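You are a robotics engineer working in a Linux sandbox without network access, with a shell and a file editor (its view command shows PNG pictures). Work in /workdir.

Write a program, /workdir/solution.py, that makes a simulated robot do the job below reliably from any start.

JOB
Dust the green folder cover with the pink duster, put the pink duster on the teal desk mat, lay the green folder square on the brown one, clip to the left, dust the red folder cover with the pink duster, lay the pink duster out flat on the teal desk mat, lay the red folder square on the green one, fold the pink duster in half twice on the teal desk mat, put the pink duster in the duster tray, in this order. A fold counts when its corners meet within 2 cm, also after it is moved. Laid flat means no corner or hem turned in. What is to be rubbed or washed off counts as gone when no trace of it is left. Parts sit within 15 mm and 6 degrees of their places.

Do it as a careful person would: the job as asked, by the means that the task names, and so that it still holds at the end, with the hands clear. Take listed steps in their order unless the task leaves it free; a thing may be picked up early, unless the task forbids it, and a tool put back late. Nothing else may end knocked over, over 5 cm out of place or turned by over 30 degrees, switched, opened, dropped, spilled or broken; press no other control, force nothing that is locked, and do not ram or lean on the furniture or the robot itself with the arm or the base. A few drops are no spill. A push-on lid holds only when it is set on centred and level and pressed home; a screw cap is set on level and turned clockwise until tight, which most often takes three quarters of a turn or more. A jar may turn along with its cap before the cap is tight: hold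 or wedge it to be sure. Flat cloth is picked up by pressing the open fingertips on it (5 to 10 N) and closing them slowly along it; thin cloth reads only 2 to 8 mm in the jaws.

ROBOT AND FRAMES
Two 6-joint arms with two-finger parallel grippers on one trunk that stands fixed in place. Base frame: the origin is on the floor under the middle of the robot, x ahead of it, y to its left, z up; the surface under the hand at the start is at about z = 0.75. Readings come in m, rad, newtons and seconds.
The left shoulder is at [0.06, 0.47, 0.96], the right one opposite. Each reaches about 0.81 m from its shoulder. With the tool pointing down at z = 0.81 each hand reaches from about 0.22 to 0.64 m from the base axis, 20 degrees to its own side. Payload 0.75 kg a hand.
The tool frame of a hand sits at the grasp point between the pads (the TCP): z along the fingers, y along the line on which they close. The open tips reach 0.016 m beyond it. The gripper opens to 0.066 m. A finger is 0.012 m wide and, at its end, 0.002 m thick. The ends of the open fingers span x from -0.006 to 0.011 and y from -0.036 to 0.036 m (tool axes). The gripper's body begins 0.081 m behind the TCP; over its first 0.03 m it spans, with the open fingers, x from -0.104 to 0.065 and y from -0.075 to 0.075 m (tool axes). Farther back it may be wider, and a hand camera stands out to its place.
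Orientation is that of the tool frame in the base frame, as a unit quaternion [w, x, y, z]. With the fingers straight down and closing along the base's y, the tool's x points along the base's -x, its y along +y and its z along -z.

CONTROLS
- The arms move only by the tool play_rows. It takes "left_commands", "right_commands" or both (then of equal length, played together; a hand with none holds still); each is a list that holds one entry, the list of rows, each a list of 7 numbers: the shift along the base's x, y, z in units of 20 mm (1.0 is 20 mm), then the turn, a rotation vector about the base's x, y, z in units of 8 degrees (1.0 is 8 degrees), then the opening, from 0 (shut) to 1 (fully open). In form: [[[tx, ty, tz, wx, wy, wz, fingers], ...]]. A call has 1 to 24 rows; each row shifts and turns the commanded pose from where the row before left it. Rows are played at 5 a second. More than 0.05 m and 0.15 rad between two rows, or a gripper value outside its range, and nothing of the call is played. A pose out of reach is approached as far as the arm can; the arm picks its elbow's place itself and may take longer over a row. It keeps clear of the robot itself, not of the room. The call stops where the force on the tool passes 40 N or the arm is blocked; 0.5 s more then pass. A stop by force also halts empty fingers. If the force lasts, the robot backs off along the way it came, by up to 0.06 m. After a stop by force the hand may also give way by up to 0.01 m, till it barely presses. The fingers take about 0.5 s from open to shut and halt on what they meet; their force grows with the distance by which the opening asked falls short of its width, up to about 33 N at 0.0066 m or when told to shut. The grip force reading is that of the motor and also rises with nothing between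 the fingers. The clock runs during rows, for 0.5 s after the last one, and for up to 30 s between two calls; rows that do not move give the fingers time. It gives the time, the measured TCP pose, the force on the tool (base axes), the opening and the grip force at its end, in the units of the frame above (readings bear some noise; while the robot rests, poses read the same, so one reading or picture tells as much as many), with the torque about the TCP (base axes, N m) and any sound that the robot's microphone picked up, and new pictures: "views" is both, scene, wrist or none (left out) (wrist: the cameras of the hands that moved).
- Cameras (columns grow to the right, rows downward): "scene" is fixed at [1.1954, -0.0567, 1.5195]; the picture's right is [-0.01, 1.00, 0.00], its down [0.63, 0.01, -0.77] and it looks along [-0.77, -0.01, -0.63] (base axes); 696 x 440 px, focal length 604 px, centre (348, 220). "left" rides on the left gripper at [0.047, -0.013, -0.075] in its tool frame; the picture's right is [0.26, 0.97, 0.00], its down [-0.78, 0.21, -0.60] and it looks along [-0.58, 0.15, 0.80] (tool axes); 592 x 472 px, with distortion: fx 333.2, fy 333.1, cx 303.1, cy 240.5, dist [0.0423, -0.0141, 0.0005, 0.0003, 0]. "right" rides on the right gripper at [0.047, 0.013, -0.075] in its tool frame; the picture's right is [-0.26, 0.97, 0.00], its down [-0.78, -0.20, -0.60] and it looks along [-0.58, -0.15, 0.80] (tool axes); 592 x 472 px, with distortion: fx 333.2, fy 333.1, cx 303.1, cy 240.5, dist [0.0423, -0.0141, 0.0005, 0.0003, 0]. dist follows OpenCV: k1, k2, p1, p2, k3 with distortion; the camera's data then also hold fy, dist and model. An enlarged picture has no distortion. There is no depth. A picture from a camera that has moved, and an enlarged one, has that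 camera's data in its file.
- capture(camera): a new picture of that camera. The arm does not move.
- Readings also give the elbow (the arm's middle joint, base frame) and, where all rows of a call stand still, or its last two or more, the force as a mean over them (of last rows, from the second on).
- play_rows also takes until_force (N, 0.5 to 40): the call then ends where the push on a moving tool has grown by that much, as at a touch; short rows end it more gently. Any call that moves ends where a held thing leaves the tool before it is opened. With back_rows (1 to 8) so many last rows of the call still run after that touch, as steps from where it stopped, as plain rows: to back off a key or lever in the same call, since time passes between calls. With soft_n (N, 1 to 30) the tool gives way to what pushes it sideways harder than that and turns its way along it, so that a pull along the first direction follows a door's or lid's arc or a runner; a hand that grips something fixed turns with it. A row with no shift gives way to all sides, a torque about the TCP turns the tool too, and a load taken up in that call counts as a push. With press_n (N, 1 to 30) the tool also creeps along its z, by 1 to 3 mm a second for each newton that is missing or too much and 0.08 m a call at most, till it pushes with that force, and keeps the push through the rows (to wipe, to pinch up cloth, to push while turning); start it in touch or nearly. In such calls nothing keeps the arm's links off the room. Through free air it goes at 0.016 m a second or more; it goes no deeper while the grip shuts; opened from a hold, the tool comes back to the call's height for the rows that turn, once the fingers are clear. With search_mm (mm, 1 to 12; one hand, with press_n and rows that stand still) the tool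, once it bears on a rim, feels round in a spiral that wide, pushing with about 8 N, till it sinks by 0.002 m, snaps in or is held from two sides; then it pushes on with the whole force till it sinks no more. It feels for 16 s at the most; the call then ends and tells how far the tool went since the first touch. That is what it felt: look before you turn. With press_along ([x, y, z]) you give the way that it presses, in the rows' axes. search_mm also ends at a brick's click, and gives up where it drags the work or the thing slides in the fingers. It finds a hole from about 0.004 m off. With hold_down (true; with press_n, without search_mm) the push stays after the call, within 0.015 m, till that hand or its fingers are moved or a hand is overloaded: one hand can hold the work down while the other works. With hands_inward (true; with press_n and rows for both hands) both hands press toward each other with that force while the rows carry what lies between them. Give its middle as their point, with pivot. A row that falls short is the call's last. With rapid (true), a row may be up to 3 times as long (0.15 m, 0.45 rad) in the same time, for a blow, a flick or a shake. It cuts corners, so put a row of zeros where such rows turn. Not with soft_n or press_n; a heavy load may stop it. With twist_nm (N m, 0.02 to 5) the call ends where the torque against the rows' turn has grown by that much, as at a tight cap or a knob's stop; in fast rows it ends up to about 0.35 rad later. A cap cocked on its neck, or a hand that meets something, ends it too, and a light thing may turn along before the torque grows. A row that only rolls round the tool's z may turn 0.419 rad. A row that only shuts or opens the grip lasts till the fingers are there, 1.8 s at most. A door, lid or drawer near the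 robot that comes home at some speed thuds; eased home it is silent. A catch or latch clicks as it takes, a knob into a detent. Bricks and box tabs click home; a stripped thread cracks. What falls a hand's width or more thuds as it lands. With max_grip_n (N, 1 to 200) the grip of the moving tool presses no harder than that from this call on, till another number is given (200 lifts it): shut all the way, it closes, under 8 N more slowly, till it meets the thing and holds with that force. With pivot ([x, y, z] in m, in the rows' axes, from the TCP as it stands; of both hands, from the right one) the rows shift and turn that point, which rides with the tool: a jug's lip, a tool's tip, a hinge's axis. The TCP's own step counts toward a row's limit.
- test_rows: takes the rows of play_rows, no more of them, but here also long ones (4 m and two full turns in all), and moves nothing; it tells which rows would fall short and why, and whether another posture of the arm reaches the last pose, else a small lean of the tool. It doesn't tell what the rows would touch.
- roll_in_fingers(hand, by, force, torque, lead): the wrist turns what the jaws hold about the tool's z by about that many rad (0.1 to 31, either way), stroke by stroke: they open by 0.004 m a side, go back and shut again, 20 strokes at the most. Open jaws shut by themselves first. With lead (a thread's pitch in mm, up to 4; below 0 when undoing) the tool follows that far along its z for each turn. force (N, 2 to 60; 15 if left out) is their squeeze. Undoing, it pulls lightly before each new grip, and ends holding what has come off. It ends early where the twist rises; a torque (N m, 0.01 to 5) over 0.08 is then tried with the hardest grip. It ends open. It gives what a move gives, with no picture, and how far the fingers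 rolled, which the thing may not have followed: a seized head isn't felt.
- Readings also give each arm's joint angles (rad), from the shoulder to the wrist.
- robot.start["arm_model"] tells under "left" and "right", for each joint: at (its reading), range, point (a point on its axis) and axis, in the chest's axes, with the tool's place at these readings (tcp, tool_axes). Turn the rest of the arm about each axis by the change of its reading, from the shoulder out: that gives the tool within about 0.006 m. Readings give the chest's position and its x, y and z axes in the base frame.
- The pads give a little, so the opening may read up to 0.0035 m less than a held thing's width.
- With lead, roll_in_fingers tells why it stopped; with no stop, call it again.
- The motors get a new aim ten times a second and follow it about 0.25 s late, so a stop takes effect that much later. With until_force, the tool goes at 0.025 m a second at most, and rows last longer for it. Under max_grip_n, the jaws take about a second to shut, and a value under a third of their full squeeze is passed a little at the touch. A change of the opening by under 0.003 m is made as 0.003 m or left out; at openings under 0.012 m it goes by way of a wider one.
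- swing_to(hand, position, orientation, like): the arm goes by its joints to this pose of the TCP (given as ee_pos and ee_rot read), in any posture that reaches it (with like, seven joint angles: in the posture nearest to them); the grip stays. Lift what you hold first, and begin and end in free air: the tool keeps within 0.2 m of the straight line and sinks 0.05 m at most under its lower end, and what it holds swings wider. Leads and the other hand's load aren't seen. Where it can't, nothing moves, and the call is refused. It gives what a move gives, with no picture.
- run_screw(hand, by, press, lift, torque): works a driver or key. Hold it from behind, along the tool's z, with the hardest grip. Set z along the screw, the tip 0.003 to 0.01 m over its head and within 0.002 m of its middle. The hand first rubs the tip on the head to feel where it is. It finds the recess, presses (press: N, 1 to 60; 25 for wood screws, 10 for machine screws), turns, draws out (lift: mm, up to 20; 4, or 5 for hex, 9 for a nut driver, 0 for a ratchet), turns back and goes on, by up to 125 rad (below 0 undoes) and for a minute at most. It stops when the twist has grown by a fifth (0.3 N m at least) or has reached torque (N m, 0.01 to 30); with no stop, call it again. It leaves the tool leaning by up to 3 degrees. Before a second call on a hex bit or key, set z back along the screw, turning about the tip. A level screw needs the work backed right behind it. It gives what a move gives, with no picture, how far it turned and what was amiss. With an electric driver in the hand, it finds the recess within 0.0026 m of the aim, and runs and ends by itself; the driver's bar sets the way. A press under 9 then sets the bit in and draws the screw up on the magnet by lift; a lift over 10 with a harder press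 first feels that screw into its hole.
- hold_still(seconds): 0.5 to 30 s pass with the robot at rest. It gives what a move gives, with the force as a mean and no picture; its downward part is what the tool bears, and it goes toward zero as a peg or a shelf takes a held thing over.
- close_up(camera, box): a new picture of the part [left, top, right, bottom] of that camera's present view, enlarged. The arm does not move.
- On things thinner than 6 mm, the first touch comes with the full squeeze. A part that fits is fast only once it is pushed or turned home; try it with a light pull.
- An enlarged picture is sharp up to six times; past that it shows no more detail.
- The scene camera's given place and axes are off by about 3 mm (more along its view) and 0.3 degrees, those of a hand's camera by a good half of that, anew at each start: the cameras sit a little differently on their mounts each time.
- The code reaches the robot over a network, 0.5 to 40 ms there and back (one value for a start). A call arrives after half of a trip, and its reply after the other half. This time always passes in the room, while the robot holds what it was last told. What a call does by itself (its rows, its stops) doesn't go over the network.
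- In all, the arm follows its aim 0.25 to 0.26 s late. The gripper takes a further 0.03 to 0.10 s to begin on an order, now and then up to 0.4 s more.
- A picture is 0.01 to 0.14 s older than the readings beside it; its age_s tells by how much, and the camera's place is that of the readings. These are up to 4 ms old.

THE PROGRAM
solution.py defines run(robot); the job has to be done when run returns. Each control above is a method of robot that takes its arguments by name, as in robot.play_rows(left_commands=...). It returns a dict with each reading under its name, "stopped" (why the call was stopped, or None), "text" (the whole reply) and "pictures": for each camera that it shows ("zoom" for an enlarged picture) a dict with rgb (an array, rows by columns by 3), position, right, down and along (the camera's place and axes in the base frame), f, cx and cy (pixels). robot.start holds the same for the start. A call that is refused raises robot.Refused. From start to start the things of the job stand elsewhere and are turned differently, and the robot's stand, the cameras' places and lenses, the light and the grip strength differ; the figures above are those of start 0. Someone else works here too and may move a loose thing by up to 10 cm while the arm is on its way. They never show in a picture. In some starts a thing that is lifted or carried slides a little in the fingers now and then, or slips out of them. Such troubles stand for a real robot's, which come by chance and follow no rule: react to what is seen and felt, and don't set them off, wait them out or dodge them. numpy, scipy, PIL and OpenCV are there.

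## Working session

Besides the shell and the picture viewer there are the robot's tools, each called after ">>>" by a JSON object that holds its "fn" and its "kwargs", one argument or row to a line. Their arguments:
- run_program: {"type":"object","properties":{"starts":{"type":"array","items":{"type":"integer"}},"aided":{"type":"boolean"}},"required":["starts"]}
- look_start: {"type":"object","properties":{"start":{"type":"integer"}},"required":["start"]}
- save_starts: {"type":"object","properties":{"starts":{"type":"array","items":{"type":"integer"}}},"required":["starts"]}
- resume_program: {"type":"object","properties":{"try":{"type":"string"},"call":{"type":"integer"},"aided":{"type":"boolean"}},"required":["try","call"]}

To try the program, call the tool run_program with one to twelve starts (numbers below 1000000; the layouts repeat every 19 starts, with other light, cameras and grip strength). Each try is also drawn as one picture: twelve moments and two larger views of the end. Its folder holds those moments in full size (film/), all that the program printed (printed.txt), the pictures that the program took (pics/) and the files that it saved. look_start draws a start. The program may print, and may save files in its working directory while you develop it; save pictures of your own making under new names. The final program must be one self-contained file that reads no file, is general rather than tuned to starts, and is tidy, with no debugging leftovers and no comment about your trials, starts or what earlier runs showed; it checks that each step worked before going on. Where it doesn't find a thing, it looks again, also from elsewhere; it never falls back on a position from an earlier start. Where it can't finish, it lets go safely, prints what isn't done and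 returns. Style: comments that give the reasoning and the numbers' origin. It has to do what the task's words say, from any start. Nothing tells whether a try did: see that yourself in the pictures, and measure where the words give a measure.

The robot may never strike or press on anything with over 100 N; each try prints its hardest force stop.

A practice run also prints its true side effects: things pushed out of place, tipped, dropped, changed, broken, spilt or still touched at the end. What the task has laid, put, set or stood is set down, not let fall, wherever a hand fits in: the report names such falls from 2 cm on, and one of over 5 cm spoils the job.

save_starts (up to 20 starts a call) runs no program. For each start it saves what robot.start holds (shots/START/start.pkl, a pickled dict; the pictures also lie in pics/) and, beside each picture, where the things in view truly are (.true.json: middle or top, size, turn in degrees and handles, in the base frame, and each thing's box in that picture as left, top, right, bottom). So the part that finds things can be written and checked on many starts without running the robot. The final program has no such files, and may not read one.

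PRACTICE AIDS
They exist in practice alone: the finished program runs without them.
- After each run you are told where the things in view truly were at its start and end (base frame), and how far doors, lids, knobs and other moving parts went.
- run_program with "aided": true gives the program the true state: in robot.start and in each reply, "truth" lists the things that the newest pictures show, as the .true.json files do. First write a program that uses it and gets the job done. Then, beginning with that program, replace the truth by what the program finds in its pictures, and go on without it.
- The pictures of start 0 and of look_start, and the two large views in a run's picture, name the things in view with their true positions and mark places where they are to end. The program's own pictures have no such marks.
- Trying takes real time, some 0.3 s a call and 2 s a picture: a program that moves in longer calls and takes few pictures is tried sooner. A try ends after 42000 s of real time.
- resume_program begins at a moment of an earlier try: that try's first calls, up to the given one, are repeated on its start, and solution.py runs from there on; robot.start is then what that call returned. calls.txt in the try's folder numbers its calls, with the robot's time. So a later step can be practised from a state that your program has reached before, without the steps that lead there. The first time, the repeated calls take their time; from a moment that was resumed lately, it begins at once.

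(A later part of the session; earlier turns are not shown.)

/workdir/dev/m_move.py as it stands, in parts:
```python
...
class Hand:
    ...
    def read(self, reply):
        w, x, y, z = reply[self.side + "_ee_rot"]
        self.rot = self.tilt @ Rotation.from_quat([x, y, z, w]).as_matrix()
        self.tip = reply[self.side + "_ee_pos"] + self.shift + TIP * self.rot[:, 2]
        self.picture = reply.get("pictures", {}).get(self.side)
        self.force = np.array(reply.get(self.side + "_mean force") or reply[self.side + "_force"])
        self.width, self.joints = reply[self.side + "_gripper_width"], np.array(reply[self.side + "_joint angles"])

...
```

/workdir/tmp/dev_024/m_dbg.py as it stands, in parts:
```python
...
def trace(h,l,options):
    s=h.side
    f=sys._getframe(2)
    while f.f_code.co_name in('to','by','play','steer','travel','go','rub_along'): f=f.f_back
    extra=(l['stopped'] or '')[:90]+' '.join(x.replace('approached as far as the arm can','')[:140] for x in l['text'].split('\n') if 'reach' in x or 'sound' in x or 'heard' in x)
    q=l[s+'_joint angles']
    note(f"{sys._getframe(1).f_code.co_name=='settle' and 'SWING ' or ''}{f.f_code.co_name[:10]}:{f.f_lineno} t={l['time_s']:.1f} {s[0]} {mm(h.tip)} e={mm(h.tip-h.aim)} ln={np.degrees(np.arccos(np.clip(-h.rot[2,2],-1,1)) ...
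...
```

```bash
cd /workdir && cat > tmp/times.py <<'E'
import re,glob,sys
for f in sorted(glob.glob(f'runs/{sys.argv[1]}_*/trace.txt')):
    t=open(f).read(); o=f[14:18]; prev=0
    for part in t.split('### ')[1:]:
        ts=re.findall(r' t=(\S+)',part); name=part.split('\n')[0]
        if ts:
            o+=f" {''.join(w[0] for w in name.split())[:4]}:{float(ts[-1])-prev:.0f}"; prev=float(ts[-1])
        if name.startswith('dust'): o+=f"({part.count('# dust')})"
    print(o)
E
python tmp/times.py 025; grep -h "^# dust" runs/025_start70{14,20,43,40}/trace.txt | cut -c1-250
```

```text
7011 ctv:4 dtgc:122(1) ptdo:13 ltgf:72 dtrc:128(1) ltdo:14 ltrf:99 ftdt:59 ptdi:27
7014 ctv:4 dtgc:121(1) ptdo:13 ltgf:103 dtrc:129(1) ltdo:15 ltrf:97 ftdt:56 ftdt:136 ftdt:118
7016 ctv:4 dtgc:126(1) ptdo:13 ltgf:122 dtrc:126(1) ltdo:13 ltrf:117 ftdt:63 ptdi:26
7017 ctv:4 dtgc:138(1) ptdo:14 ltgf:110 dtrc:116(0) dtrc:6(0) dtrc:6(0)
7020 ctv:4 dtgc:208(3) ptdo:14 ltgf:111 dtrc:242(4) ltdo:13 ltrf:148 ftdt:60 ptdi:25
7026 ctv:4 dtgc:133(1) ptdo:43 ltgf:127 dtrc:150(1) ltdo:14 ltrf:117 ftdt:60 ptdi:26
7027 ctv:4 dtgc:137(1) ptdo:14 ltgf:145 dtrc:177(1) ltdo:14 ltrf:167 ftdt:59 ptdi:29
7031 ctv:4 dtgc:126(1) ptdo:13 ltgf:88 dtrc:220(2) ltdo:37 ltrf:169 pttb:55 ftdt:112 ftdt:14 ftdt:14
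7040 ctv:4 dtgc:123(1) ptdo:14 ltgf:115 ltgf:227 dtrc:131(1) ltdo:14 ltrf:108 ftdt:60 ptdi:24 ltss:8
7041 ctv:4 dtgc:153(1) ptdo:14 ltgf:87 dtrc:146(1) ltdo:13 ltrf:152 pttb:18 ftdt:58 ptdi:27
7043 ctv:4 dtgc:162(1) ptdo:15 ltgf:144 dtrc:153(1) ltdo:14 ltrf:215 pttb:19 ftdt:64 ptdi:27
7048 ctv:4 dtgc:141(1) ptdo:14 ltgf:107 dtrc:164(1) ltdo:14 ltrf:153 pttb:19 ftdt:84 ptdi:28
# dust total med 0.15 hidden 6 low [] changed []
# dust total med 0.115 hidden 10 low [] changed []
# dust total med 0.139 hidden 0 low [(3 3 5) (4 3 5) (5 0 0) (5 1 44) (5 3 45)] changed [(3 2 32) (4 0 17) (4 2 17)]
# dust total med 0.138 hidden 0 low [(3 3 0) (4 2 38) (4 3 5) (5 0 -13) (5 1 18) (5 3 38)] changed []
# dust total med 0.138 hidden 0 low [(3 3 -4) (4 2 42) (4 3 4) (5 0 -12) (5 1 20) (5 3 43)] changed []
# dust total med 0.108 hidden 0 low [(2 2 29) (3 2 34) (4 2 9) (5 0 49) (5 2 21)] changed []
# dust total med 0.105 hidden 0 low [(1 2 45) (2 2 24) (3 2 37) (4 2 9) (5 2 27)] changed []
# dust total med 0.108 hidden 0 low [(2 2 39) (3 2 40) (4 2 11) (5 2 29)] changed [(0 2 28) (1 2 23) (2 1 25) (2 2 15) (3 1 13)]
# dust total med 0.107 hidden 0 low [(2 2 35) (3 2 39) (4 2 10) (5 2 26)] changed []
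# dust total med 0.155 hidden 0 low [] changed []
# dust total med 0.119 hidden 0 low [] changed []
# dust total med 0.159 hidden 0 low [] changed []
# dust total med 0.125 hidden 0 low [] changed []
```

```bash
cd /workdir && awk '/### lay the red/{f=1} f' runs/025_start7031/trace.txt | cut -c1-150 | grep -v "^  \|^park\|^$\|^push:\|^feel\|^# off\|^# protr\|^## square\|^put:" | head -120
```

```text
### lay the red folder on the green one
## find from_scene red [485 234 799] 48.4 0.95
push_spine:1482 t=489.9 l [338 299 998] e=[-2 3 -1] ln=1 F=[-5 5 -3] w=66.0 g=0  
# moved? red [0 0 0] 0.95
## slid red f[533 159 792]37/0 tray[480 239 767]12/0
## find from_scene red [531 166 799] 37.5 0.94
push_spine:1482 t=509.8 l [400 256 996] e=[0 2 -3] ln=1 F=[-8 6 -4] w=66.0 g=0  
push_spine:1482 t=509.8 r [595 6 792] e=[-4 -6 -10] ln=58 F=[-14 -9 5] w=66.0 g=0  
# moved? red [0 0 0] 0.85
push_spine:1486 t=511.1 r [587 31 792] e=[-1 -6 -9] ln=59 F=[-4 -4 3] w=66.0 g=0  
push_spine:1487 t=512.4 r [586 35 790] e=[17 -22 -6] ln=60 F=[2 -5 4] w=65.8 g=0  
## slid red f[557 91 793]27/0 tray[511 208 767]-1/0
push_spine:1493 t=527.4 r [611 -6 793] e=[-7 0 -10] ln=60 F=[-16 -8 6] w=65.9 g=0  
## find from_scene red [554 97 799] 27.1 0.93
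## find from_scene green [483 -418 792] 0.8 0.83
pick:1538 t=535.6 r [605 -63 903] e=[-5 2 -8] ln=58 F=[-17 -6 0] w=60.1 g=0  
# moved? red [5 2 0] 0.66
# bearings 147 [8 0 -2] [-3.4  1.9 -2.5]
pick:1542 t=537.1 r [604 -63 835] e=[-6 3 -7] ln=57 F=[-8 -2 2] w=60.1 g=0  
# bearings 113 [-5 2 -1] [ 0.5 -1.   0.3]
pick:1544 t=538.3 r [600 -36 817] e=[-4 -3 -6] ln=57 F=[-11 -6 3] w=60.1 g=0  
pick:1545 t=539.8 r [589 4 789] e=[-3 -4 -7] ln=58 F=[-8 -4 4] w=60.1 g=0  
pick:1546 t=541.0 r [596 9 785] e=[9 -15 -1] ln=59 F=[9 0 6] w=59.2 g=0  
## tab red f[555 91 792]27/0 tray[511 208 767]-1/0
pick:1553 t=544.6 r [570 35 851] e=[2 -9 -20] ln=71 F=[-1 -2 -1] w=14.0 g=29  
## raised red f[534 117 824]27/16 tray[500 220 767]-2/0
pick:1559 t=545.8 r [566 33 879] e=[-9 1 -47] ln=70 F=[5 4 -10] w=13.7 g=27  
carry_over:1563 t=550.3 r [473 -548 943] e=[-3 0 -4] ln=71 F=[-8 8 -3] w=13.9 g=28  
## carried green[483 -425 785]1/0 red f[460 -463 915]18/21 brown[480 -425 771]1/0 grey [480 -425 757]0/0
# moved? green [1 0 0] 0.24
## lowered green[483 -425 785]1/0 red f[462 -476 799]17/0 brown[480 -425 771]1/0 grey [480 -425 757]0/0
# moved? green [0 -2 0] 0.45
## find from_scene red [461 -471 806] 17.1 0.84
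## find from_scene red [457 -417 806] 5.4 0.88
## find from_scene red [477 -405 806] 8.9 0.88
## find from_scene red [471 -424 806] 4.0 0.87
## find from_scene red [473 -415 806] 2.0 0.84
## find from_scene red [482 -412 806] 3.1 0.86
### put the tray back in its place
## find from_scene pale [505 225 785] -1.8 0.77
## tray tray[500 220 767]-2/0
## find from_scene pale [506 256 785] -2.3 0.81
## tray tray[501 251 767]-2/0
## find from_scene pale [506 256 785] -2.3 0.82
## tray tray[501 251 767]-2/0
### fold the duster twice
## laid [[391 -61 766] [351 -235 757] [618 -231 757] [613 57 758]] 0.87 0.785 
# err laid short=54 filled=1.02 [-44 68] [-4 -1] [0 1] [1 6]
## find from_scene teal [488 -83 754] -1.0 0.89
## scene [[391 -61 766] [351 -235 757] [618 -231 757] [613 57 758]] 0.87 0.785 
# err scene [-43 68] [-4 -1] [0 2] [2 6]
hover:887 t=714.6 l [350 -16 880] e=[-4 -8 12] ln=16 F=[-3 0 9] w=66.0 g=0  
hover:887 t=714.6 r [347 -215 862] e=[-6 -4 -6] ln=12 F=[1 1 -4] w=66.0 g=0  
# moved? teal [0 0 0] 0.89
# cal left 62 [0 0 0] [-1.4  0.   0. ]
# cal right 77 [-4 2 -2] [-0.   0.8  0.6]
## wrist [[391 -61 766] [351 -235 757] [618 -231 757] [613 57 758]] 0.87 0.785 
# err wrist None [2 0]
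pinch:893 t=715.9 l [353 -17 823] e=[-1 -9 16] ln=16 F=[1 -3 11] w=34.1 g=0  
pinch:893 t=715.9 r [351 -217 802] e=[-7 -7 -6] ln=12 F=[2 1 -3] w=32.0 g=0  
pinch:895 t=717.2 l [357 -16 795] e=[2 -17 32] ln=17 F=[1 -2 19] w=31.1 g=0  
pinch:895 t=717.2 r [357 -219 772] e=[-8 -15 -13] ln=13 F=[4 -2 -10] w=32.0 g=0  
pinch:896 t=718.6 l [357 -17 785] e=[5 -26 50] ln=17 F=[-11 20 29] w=31.1 g=0  
pinch:896 t=718.6 r [360 -219 761] e=[-6 -24 -12] ln=14 F=[0 -12 7] w=32.5 g=2  
pinch:901 t=722.1 l [353 8 780] e=[1 -1 45] ln=11 F=[-2 3 14] w=0.3 g=0  
pinch:901 t=722.1 r [365 -211 762] e=[-1 -16 -12] ln=16 F=[-4 -12 9] w=2.5 g=33  
pinch:906 t=723.5 l [359 16 805] e=[-6 8 -21] ln=8 F=[-1 1 -5] w=0.3 g=0  
pinch:906 t=723.5 r [369 -212 808] e=[-8 -2 1] ln=16 F=[-1 1 -5] w=2.3 g=33  
put_back:918 t=724.8 l [352 15 774] e=[-1 7 -15] ln=15 F=[8 -12 -4] w=0.3 g=0  
put_back:918 t=724.8 r [365 -214 778] e=[0 -3 12] ln=16 F=[2 0 3] w=2.3 g=33  
let_go:914 t=726.9 l [335 14 860] e=[-2 7 -18] ln=15 F=[1 0 -5] w=32.5 g=0  
let_go:914 t=726.9 r [344 -216 856] e=[-5 -5 0] ln=15 F=[1 -1 -5] w=31.6 g=0  
## find from_scene teal [488 -83 754] -1.0 0.89
## scene [[391 -59 767] [351 -231 757] [611 -236 757] [613 57 758]] 0.87 0.785 
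# err scene [-43 66] [-11 -1] [1 1] [2 6]
hover:887 t=732.1 l [348 -18 889] e=[-4 -9 21] ln=18 F=[0 -4 14] w=65.7 g=0  
hover:887 t=732.1 r [341 -215 871] e=[-5 -7 4] ln=13 F=[1 0 -5] w=65.7 g=0  
# moved? teal [0 0 0] 0.89
# cal left 67 [0 0 0] [-0.1  0.   0. ]
# cal right 87 [0 0 -1] [-0.  -0.1 -0.2]
## wrist [[391 -59 767] [351 -231 757] [611 -236 757] [613 57 758]] 0.87 0.785 
# err wrist None [0 -1]
pinch:893 t=733.5 l [350 -21 830] e=[-4 -13 22] ln=18 F=[1 -4 13] w=33.5 g=0  
pinch:893 t=733.5 r [352 -217 811] e=[-6 -10 3] ln=13 F=[2 0 -6] w=33.5 g=0  
pinch:895 t=735.1 l [356 -16 795] e=[-4 -21 38] ln=17 F=[-4 5 21] w=33.5 g=0  
pinch:895 t=735.1 r [359 -219 773] e=[-4 -22 -3] ln=13 F=[3 -6 -11] w=33.5 g=0  
pinch:896 t=736.2 l [356 -16 785] e=[-2 -29 49] ln=17 F=[-10 17 29] w=33.5 g=0  
pinch:896 t=736.2 r [361 -217 761] e=[0 -32 -3] ln=15 F=[4 -16 3] w=34.1 g=1  
pinch:901 t=739.7 l [361 15 756] e=[3 2 20] ln=11 F=[-2 3 10] w=2.3 g=33  
pinch:901 t=739.7 r [360 -189 766] e=[-1 -5 2] ln=19 F=[-4 -9 7] w=0.0 g=26  
pinch:906 t=741.5 l [364 22 777] e=[0 0 0] ln=8 F=[-2 6 1] w=2.0 g=33  stopped in row 4 (right hand): the held thing left the tool; the commanded pose
pinch:906 t=741.5 r [362 -193 801] e=[0 0 0] ln=17 F=[0 -1 -1] w=0.0 g=25  stopped in row 4 (right hand): the held thing left the tool; the commanded 
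put_back:918 t=742.6 l [355 25 760] e=[3 3 -7] ln=14 F=[9 -12 -4] w=2.0 g=33  
put_back:918 t=742.6 r [354 -193 774] e=[4 1 6] ln=16 F=[2 -1 3] w=0.0 g=25  
let_go:914 t=744.7 l [335 26 845] e=[0 4 -13] ln=14 F=[0 1 -5] w=33.8 g=0  
let_go:914 t=744.7 r [332 -198 850] e=[-1 -4 -8] ln=14 F=[0 -2 -5] w=34.1 g=0  
SWING park:705 t=747.8 l [162 220 1015] e=[2 0 -5] ln=1 F=[3 -6 3] w=65.5 g=0  
## find from_scene teal [488 -83 754] -1.0 0.89
## scene [[361 56 757] [347 -227 757] [611 -236 757] [614 56 758]] 0.98 0.765 
# err scene [-8 3] [-7 -2] [1 1] [1 7]
hover:887 t=750.4 l [361 45 872] e=[3 2 5] ln=9 F=[-2 7 10] w=65.5 g=0  
hover:887 t=750.4 r [357 -222 864] e=[11 -17 -4] ln=9 F=[3 -9 -2] w=66.0 g=0  
# moved? teal [0 0 0] 0.89
# cal left 74 [-1 0 -1] [ 1.   0.4 -0.2]
# cal right 108 [4 0 4] [-0.2 -0.5 -0.3]
## wrist [[361 56 757] [347 -227 757] [611 -236 757] [614 56 758]] 0.98 0.765 
# err wrist [1 24] [0 -1]
pinch:893 t=751.8 l [366 64 803] e=[-2 0 -4] ln=8 F=[2 -2 3] w=36.3 g=0  
pinch:893 t=751.8 r [361 -202 813] e=[5 2 5] ln=9 F=[0 1 2] w=36.0 g=0  
pinch:895 t=752.9 l [368 65 779] e=[-2 1 -5] ln=9 F=[0 -1 2] w=36.3 g=0  
pinch:895 t=752.9 r [355 -205 780] e=[4 0 5] ln=9 F=[1 1 3] w=36.0 g=0  
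pinch:896 t=754.2 l [368 65 759] e=[-2 1 -7] ln=9 F=[2 -4 2] w=36.3 g=0  
pinch:896 t=754.2 r [354 -204 761] e=[2 0 5] ln=9 F=[-2 -3 8] w=36.1 g=1  
pinch:901 t=757.9 l [370 65 756] e=[-1 1 -10] ln=10 F=[-3 3 9] w=3.1 g=33  
pinch:901 t=757.9 r [358 -203 761] e=[7 1 5] ln=9 F=[-2 -3 10] w=2.6 g=28  
pinch:906 t=759.2 l [375 73 783] e=[-7 8 -18] ln=8 F=[-1 1 -5] w=2.6 g=33  
pinch:906 t=759.2 r [364 -205 799] e=[-6 -1 -6] ln=8 F=[-1 1 -6] w=2.5 g=27  
lay_down:1004 t=761.8 l [647 47 1041] e=[0 2 -13] ln=62 F=[-15 14 -4] w=2.3 g=33  
lay_down:1004 t=761.8 r [642 -210 1045] e=[0 6 -9] ln=31 F=[-15 -6 -6] w=2.3 g=28  
lay_down:1006 t=765.9 l [389 57 779] e=[-1 8 -14] ln=8 F=[10 -14 -4] w=2.3 g=33  
```

```bash
cd /workdir && awk '/### dust the red/{f=1} /### lay the red/{f=0} f' runs/025_start7031/trace.txt | cut -c1-150 | grep -v "^  \|^park\|^$\|^# off\|^pinch\|^rub:.* r \[\|^hold_aside" | head -90
```

```text
### dust the red cover
## find from_scene red [442 307 799] 2.9 0.97
## find from_scene teal [488 -83 754] -1.2 0.99
## scene [[359 62 757] [352 -233 757] [618 -234 757] [627 60 758]] 1.0 0.763 
# err scene [-1 3] [-5 0] [-1 1] [0 6]
hover:887 t=234.0 l [360 49 873] e=[-3 0 5] ln=8 F=[0 -2 3] w=65.7 g=0  
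hover:887 t=234.0 r [350 -208 871] e=[-4 1 3] ln=7 F=[0 1 3] w=65.8 g=0  
# moved? teal [0 0 0] 0.99
# cal left 88 [0 -1 -1] [ 0.1  0.1 -0. ]
# cal right 95 [-1 0 -1] [-0.2  0.5  0.2]
## wrist [[359 62 757] [352 -233 757] [618 -234 757] [627 60 758]] 1.0 0.763 
# err wrist [3 0] [0 0]
## find from_scene red [442 308 799] 2.9 0.96
rub:1090 t=251.7 l [462 339 824] e=[-8 0 0] ln=2 F=[-9 1 2] w=2.3 g=28  
# moved? red [0 0 0] 0.69
rub:1094 t=252.9 l [485 336 810] e=[-5 -4 13] ln=1 F=[-10 1 16] w=3.2 g=32  
rub:1108 t=256.2 l [287 378 814] e=[3 1 5] ln=1 F=[7 -3 0] w=2.5 g=28  
# push 0 3.5 7.6
# moved? red [-1 1 0] 0.61
rub:1108 t=258.8 l [586 358 810] e=[-7 -8 6] ln=1 F=[-14 2 10] w=2.5 g=29  
# push 1 9.2 7.5
# moved? red [0 1 0] 0.65
rub:1108 t=261.6 l [289 326 812] e=[3 2 4] ln=1 F=[6 -3 0] w=2.5 g=29  
# push 2 4.4 7.1
# moved? red [1 1 0] 0.64
rub:1108 t=264.3 l [591 308 810] e=[-5 -5 3] ln=2 F=[-16 4 7] w=2.5 g=29  
# push 3 6.2 9.4
# moved? red [0 1 0] 0.56
rub:1108 t=267.1 l [294 274 811] e=[5 2 3] ln=1 F=[7 -4 1] w=2.5 g=28  
# push 4 4.7 6.9
# moved? red [0 1 0] 0.68
rub:1108 t=269.7 l [592 259 809] e=[-6 -2 1] ln=2 F=[-17 5 4] w=2.5 g=28  
# push 5 3.6 9.6
# moved? red [-1 1 0] 0.44
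rub:1108 t=272.3 l [296 217 810] e=[4 -2 3] ln=1 F=[6 -6 0] w=2.5 g=28  
# push 6 3.8 6.9
# moved? red [0 1 0] 0.75
rub:1108 t=276.1 l [291 225 810] e=[-1 6 6] ln=1 F=[-4 7 6] w=2.5 g=28  
# push 7 4.8 6.3
# moved? red [0 1 0] 0.72
rub:1108 t=281.1 l [600 246 809] e=[1 11 3] ln=2 F=[-14 8 6] w=2.3 g=29  
# push 8 6.6 8.6
# moved? red [-1 0 0] 0.49
rub:1108 t=286.1 l [589 379 809] e=[-3 -13 0] ln=2 F=[11 -4 5] w=2.5 g=29  
# push 9 7.1 10.0
# moved? red [-2 2 0] 0.56
rub:1108 t=291.1 l [283 376 811] e=[-1 -1 5] ln=1 F=[7 -4 -2] w=2.5 g=28  
# push 10 0.8 6.4
rub:1108 t=294.9 l [283 372 810] e=[-1 -4 6] ln=1 F=[5 -4 1] w=2.5 g=29  
# push 10 3.7 4.3
# moved? red [-2 4 0] 0.59
rub:1108 t=299.3 l [293 228 808] e=[1 9 6] ln=1 F=[-4 8 11] w=2.5 g=28  
# push 11 10.5 4.8
# moved? red [-2 3 0] 0.7
## find from_scene red [439 311 799] 3.8 0.97
## wiped red f[441 303 792]4/0
rub:1090 t=307.9 l [459 343 825] e=[-8 0 1] ln=2 F=[-9 2 2] w=2.3 g=29  
# moved? red [0 0 0] 0.72
rub:1094 t=309.0 l [481 340 807] e=[-6 -4 10] ln=1 F=[-12 2 15] w=2.5 g=28  
rub:1108 t=312.4 l [280 379 810] e=[-1 1 3] ln=1 F=[7 -2 -2] w=2.5 g=28  
# push 0 1.7 6.1
# moved? red [-10 3 0] 0.61
## find from_scene red [429 314 799] 6.1 0.96
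## wiped red f[430 306 792]6/0
rub:1090 t=321.4 l [447 347 826] e=[-9 0 2] ln=2 F=[-8 2 1] w=2.3 g=29  
# moved? red [0 0 0] 0.71
rub:1094 t=322.6 l [468 345 807] e=[-8 -4 10] ln=1 F=[-12 2 16] w=2.5 g=29  
rub:1108 t=325.9 l [267 374 812] e=[-1 0 4] ln=1 F=[6 -1 -3] w=2.5 g=29  
# push 0 1.2 7.0
rub:1108 t=329.6 l [269 376 809] e=[2 2 3] ln=1 F=[7 -2 -1] w=2.5 g=28  
# push 0 3.0 5.1
# moved? red [-10 3 0] 0.58
## find from_scene red [418 316 799] 8.6 0.95
## wiped red f[420 308 792]9/0
rub:1090 t=338.5 l [434 350 826] e=[-9 0 2] ln=2 F=[-9 2 2] w=2.3 g=29  
# moved? red [0 0 0] 0.72
rub:1094 t=339.7 l [456 349 807] e=[-7 -4 10] ln=2 F=[-12 1 16] w=2.5 g=29  
rub:1108 t=343.0 l [256 369 815] e=[3 0 8] ln=1 F=[6 -2 -2] w=2.5 g=29  
# push 0 2.4 6.8
# moved? red [-7 1 0] 0.61
rub:1108 t=345.6 l [556 383 809] e=[-6 -6 5] ln=2 F=[-12 2 7] w=2.5 g=28  
# push 1 6.5 6.6
# moved? red [-8 1 0] 0.7
rub:1108 t=348.4 l [265 318 811] e=[3 1 5] ln=1 F=[6 -4 -2] w=2.5 g=29  
# push 2 2.2 5.6
# moved? red [-7 1 0] 0.61
rub:1108 t=351.1 l [563 332 809] e=[-7 -5 4] ln=2 F=[-14 2 8] w=2.5 g=28  
# push 3 7.5 7.2
# moved? red [-7 1 0] 0.58
rub:1108 t=354.0 l [271 268 810] e=[1 3 5] ln=1 F=[7 -5 -1] w=2.5 g=28  
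```

```bash
cd /workdir && awk '/### fold the/{f=1} f' runs/025_start7031/trace.txt | cut -c1-150 | grep -v "^  \|^$\|^# off" | sed -n '72,140p'
```

```text
pinch:896 t=754.2 r [354 -204 761] e=[2 0 5] ln=9 F=[-2 -3 8] w=36.1 g=1  
pinch:901 t=757.9 l [370 65 756] e=[-1 1 -10] ln=10 F=[-3 3 9] w=3.1 g=33  
pinch:901 t=757.9 r [358 -203 761] e=[7 1 5] ln=9 F=[-2 -3 10] w=2.6 g=28  
pinch:906 t=759.2 l [375 73 783] e=[-7 8 -18] ln=8 F=[-1 1 -5] w=2.6 g=33  
pinch:906 t=759.2 r [364 -205 799] e=[-6 -1 -6] ln=8 F=[-1 1 -6] w=2.5 g=27  
lay_down:1004 t=761.8 l [647 47 1041] e=[0 2 -13] ln=62 F=[-15 14 -4] w=2.3 g=33  
lay_down:1004 t=761.8 r [642 -210 1045] e=[0 6 -9] ln=31 F=[-15 -6 -6] w=2.3 g=28  
lay_down:1006 t=765.9 l [389 57 779] e=[-1 8 -14] ln=8 F=[10 -14 -4] w=2.3 g=33  
lay_down:1006 t=765.9 r [389 -210 799] e=[4 2 6] ln=9 F=[2 0 2] w=2.3 g=27  
lay_down:1007 t=767.2 l [370 52 765] e=[1 11 -14] ln=9 F=[9 -13 -5] w=2.3 g=33  
lay_down:1007 t=767.2 r [365 -211 765] e=[5 3 6] ln=9 F=[2 0 4] w=2.3 g=27  
let_go:914 t=769.3 l [351 51 851] e=[-2 10 -18] ln=9 F=[-1 1 -4] w=32.4 g=0  
let_go:914 t=769.3 r [342 -218 841] e=[-1 -4 -9] ln=8 F=[0 -1 -5] w=32.1 g=0  
park:703 t=771.6 l [165 218 1020] e=[5 -2 0] ln=1 F=[3 -6 3] w=66.0 g=0  
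park:703 t=771.6 r [168 -216 1023] e=[8 4 3] ln=1 F=[3 5 2] w=66.0 g=0  
## laid [[355 44 757] [350 -236 757] [614 -243 757] [621 54 758]] 0.97 0.763 
# err laid short=11 filled=1.01 [-4 5] [-4 -1] [0 2] [1 6]
## find from_scene teal [488 -83 754] -1.0 0.89
## scene [[355 44 757] [350 -236 757] [614 -243 757] [621 54 758]] 0.97 0.763 
# err scene [-4 5] [-4 -1] [0 2] [1 6]
hover:887 t=774.3 l [356 33 880] e=[0 -1 12] ln=9 F=[0 2 10] w=66.0 g=0  
hover:887 t=774.3 r [356 -224 864] e=[5 -11 -4] ln=9 F=[3 -6 -3] w=66.0 g=0  
# moved? teal [0 0 0] 0.89
# cal left 73 [0 0 0] [-0.1  0.  -0. ]
# cal right 106 [0 0 0] [0.  0.  0.1]
## wrist [[355 44 757] [350 -236 757] [614 -243 757] [621 54 758]] 0.97 0.763 
# err wrist None [2 -1]
pinch:893 t=775.7 l [356 31 820] e=[0 -2 13] ln=9 F=[-3 6 10] w=34.1 g=0  
pinch:893 t=775.7 r [361 -226 804] e=[4 -14 -3] ln=9 F=[3 -4 -3] w=34.1 g=0  
pinch:895 t=777.1 l [357 30 789] e=[1 -5 22] ln=9 F=[-7 13 18] w=31.1 g=0  
pinch:895 t=777.1 r [362 -229 774] e=[9 -31 -9] ln=8 F=[7 -12 -9] w=30.9 g=0  
pinch:896 t=778.4 l [358 27 775] e=[2 -11 36] ln=10 F=[-10 22 27] w=31.1 g=0  
pinch:896 t=778.4 r [362 -229 761] e=[13 -42 -9] ln=8 F=[7 -20 4] w=31.7 g=2  
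pinch:901 t=781.7 l [355 37 779] e=[-1 -1 40] ln=9 F=[-4 9 13] w=0.3 g=0  
pinch:901 t=781.7 r [363 -224 761] e=[15 -37 -8] ln=9 F=[2 -20 11] w=2.7 g=34  
pinch:906 t=783.2 l [364 44 816] e=[-3 6 -8] ln=9 F=[-3 4 -2] w=0.3 g=0  
pinch:906 t=783.2 r [371 -224 813] e=[-4 0 7] ln=10 F=[-1 0 -6] w=2.3 g=33  
put_back:918 t=784.7 l [354 45 768] e=[-1 7 -8] ln=9 F=[7 -10 -2] w=0.3 g=0  
put_back:918 t=784.7 r [365 -222 779] e=[2 1 19] ln=10 F=[1 0 3] w=2.3 g=33  
let_go:914 t=786.8 l [338 48 849] e=[-1 11 -17] ln=9 F=[0 1 -4] w=31.7 g=0  
let_go:914 t=786.8 r [345 -226 859] e=[-2 -3 8] ln=9 F=[0 -1 -4] w=31.6 g=0  
park:703 t=789.1 l [162 218 1024] e=[2 -2 4] ln=1 F=[4 -7 2] w=66.0 g=0  
park:703 t=789.1 r [167 -216 1035] e=[7 4 15] ln=1 F=[5 5 2] w=66.0 g=0  
SWING park:705 t=789.9 r [161 -221 1016] e=[1 -1 -4] ln=1 F=[4 6 1] w=66.0 g=0  
## find from_scene teal [488 -83 754] -1.0 0.89
## scene [[356 45 757] [351 -237 760] [611 -243 757] [622 54 758]] 0.97 0.765 
# err scene [-5 5] [-7 0] [2 2] [0 6]
hover:887 t=792.7 l [352 29 880] e=[-4 -5 13] ln=9 F=[-1 0 10] w=66.0 g=0  
hover:887 t=792.7 r [347 -218 858] e=[-3 -6 -9] ln=8 F=[1 -1 -3] w=66.0 g=0  
# moved? teal [0 0 0] 0.89
# cal left 74 [0 0 0] [-0.1  0.1 -0.1]
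# cal right 106 [0 0 0] [ 0.1 -0.1  0.1]
## wrist [[356 45 757] [351 -237 760] [611 -243 757] [622 54 758]] 0.97 0.765 
# err wrist None [2 0]
pinch:893 t=794.1 l [352 28 821] e=[-5 -6 14] ln=9 F=[0 -2 9] w=34.1 g=0  
pinch:893 t=794.1 r [355 -220 799] e=[-4 -7 -9] ln=8 F=[2 2 -3] w=34.1 g=0  
pinch:895 t=795.4 l [356 23 792] e=[-8 -17 26] ln=9 F=[-8 11 19] w=34.1 g=0  
pinch:895 t=795.4 r [357 -226 772] e=[-6 -21 -17] ln=8 F=[4 -4 -12] w=34.1 g=0  
pinch:896 t=796.9 l [361 21 782] e=[-5 -30 47] ln=11 F=[-4 4 32] w=34.1 g=0  
pinch:896 t=796.9 r [362 -224 761] e=[-3 -33 -17] ln=9 F=[3 -12 -3] w=34.3 g=1  
pinch:901 t=799.3 l [356 35 788] e=[0 0 0] ln=9 F=[-2 -4 18] w=7.9 g=0  stopped in row 7 (right hand): the held thing left the tool; the commanded pos
pinch:901 t=799.3 r [363 -219 761] e=[0 0 0] ln=10 F=[-2 -12 9] w=6.9 g=0  stopped in row 7 (right hand): the held thing left the tool; the commanded 
pinch:901 t=800.6 l [367 47 787] e=[1 -4 0] ln=9 F=[1 -2 3] w=0.0 g=26  
pinch:901 t=800.6 r [369 -210 762] e=[4 -19 1] ln=11 F=[-8 -16 15] w=2.3 g=33  
pinch:906 t=801.9 l [376 45 827] e=[-3 -3 -5] ln=9 F=[-4 6 -1] w=0.0 g=26  
pinch:906 t=801.9 r [375 -217 805] e=[-6 -7 -2] ln=10 F=[1 -1 -9] w=2.3 g=33  
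put_back:918 t=803.7 l [375 44 785] e=[8 -3 12] ln=10 F=[2 0 5] w=0.0 g=26  
put_back:918 t=803.7 r [373 -216 781] e=[4 -5 11] ln=11 F=[2 -2 2] w=2.3 g=33  
let_go:914 t=805.8 l [351 50 851] e=[1 3 -12] ln=9 F=[-2 1 -5] w=33.5 g=0  
```

```bash
cd /workdir && ls runs/025_start7031/ | tail -32 | tr '\n' ' '; ls runs/025_start7031/film; ls runs/025_start7031/pics | tail -20 | tr '\n' ' '; grep -n "" runs/025_start7031/calls.txt | sed -n '600,612p' | cut -c1-200; cat tmp/s.py
```

```text
v045_wrist_right.pkl v045_wrist_right.png v046_wrist_left.pkl v046_wrist_left.png v047_wrist_right.pkl v047_wrist_right.png v048_laid_scene.pkl v048_laid_scene.png v049_wrist_left.pkl v049_wrist_left.png v050_wrist_right.pkl v050_wrist_right.png v051_wrist_left.pkl v051_wrist_left.png v052_wrist_right.pkl v052_wrist_right.png v053_wrist_left.pkl v053_wrist_left.png v054_wrist_right.pkl v054_wrist_right.png v055_laid_scene.pkl v055_laid_scene.png v056_wrist_left.pkl v056_wrist_left.png v057_wrist_right.pkl v057_wrist_right.png v058_laid_scene.pkl v058_laid_scene.png v059_wrist_left.pkl v059_wrist_left.png v060_wrist_right.pkl v060_wrist_right.png 00_0s.png
01_26s.png
02_60s.png
03_95s.png
04_143s.png
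05_202s.png
06_308s.png
07_415s.png
08_545s.png
09_639s.png
10_750s.png
11_851s.png
686_zoom.json 686_zoom.png 695_zoom.json 695_zoom.png 696_zoom.json 696_zoom.png 697_zoom.json 697_zoom.png 698_zoom.json 698_zoom.png 699_zoom.json 699_zoom.png 700_left.json 700_left.png 700_right.json 700_right.png 701_zoom.json 701_zoom.png 702_zoom.json 702_zoom.png 600:600 790.0 s close_up
601:601 790.1 s close_up
602:602 792.7 s play_rows
603:603 792.7 s close_up
604:604 792.9 s close_up
605:605 794.1 s play_rows
606:606 795.4 s play_rows
607:607 796.9 s play_rows
608:608 799.3 s play_rows
609:609 800.6 s play_rows
610:610 801.9 s play_rows
611:611 803.7 s play_rows
612:612 805.8 s play_rows
exec(open('/workdir/dev/lib.py').read())
# usage: s.py cols scale file...
fs=sum([sorted(glob.glob(a)) for a in sys.argv[3:]],[]); print([f.split('/')[1][-4:]+f.split('/')[-1][:12] for f in fs])
sheet([cv2.imread(f)[...,::-1] for f in fs],int(sys.argv[1]),k=float(sys.argv[2]))
```

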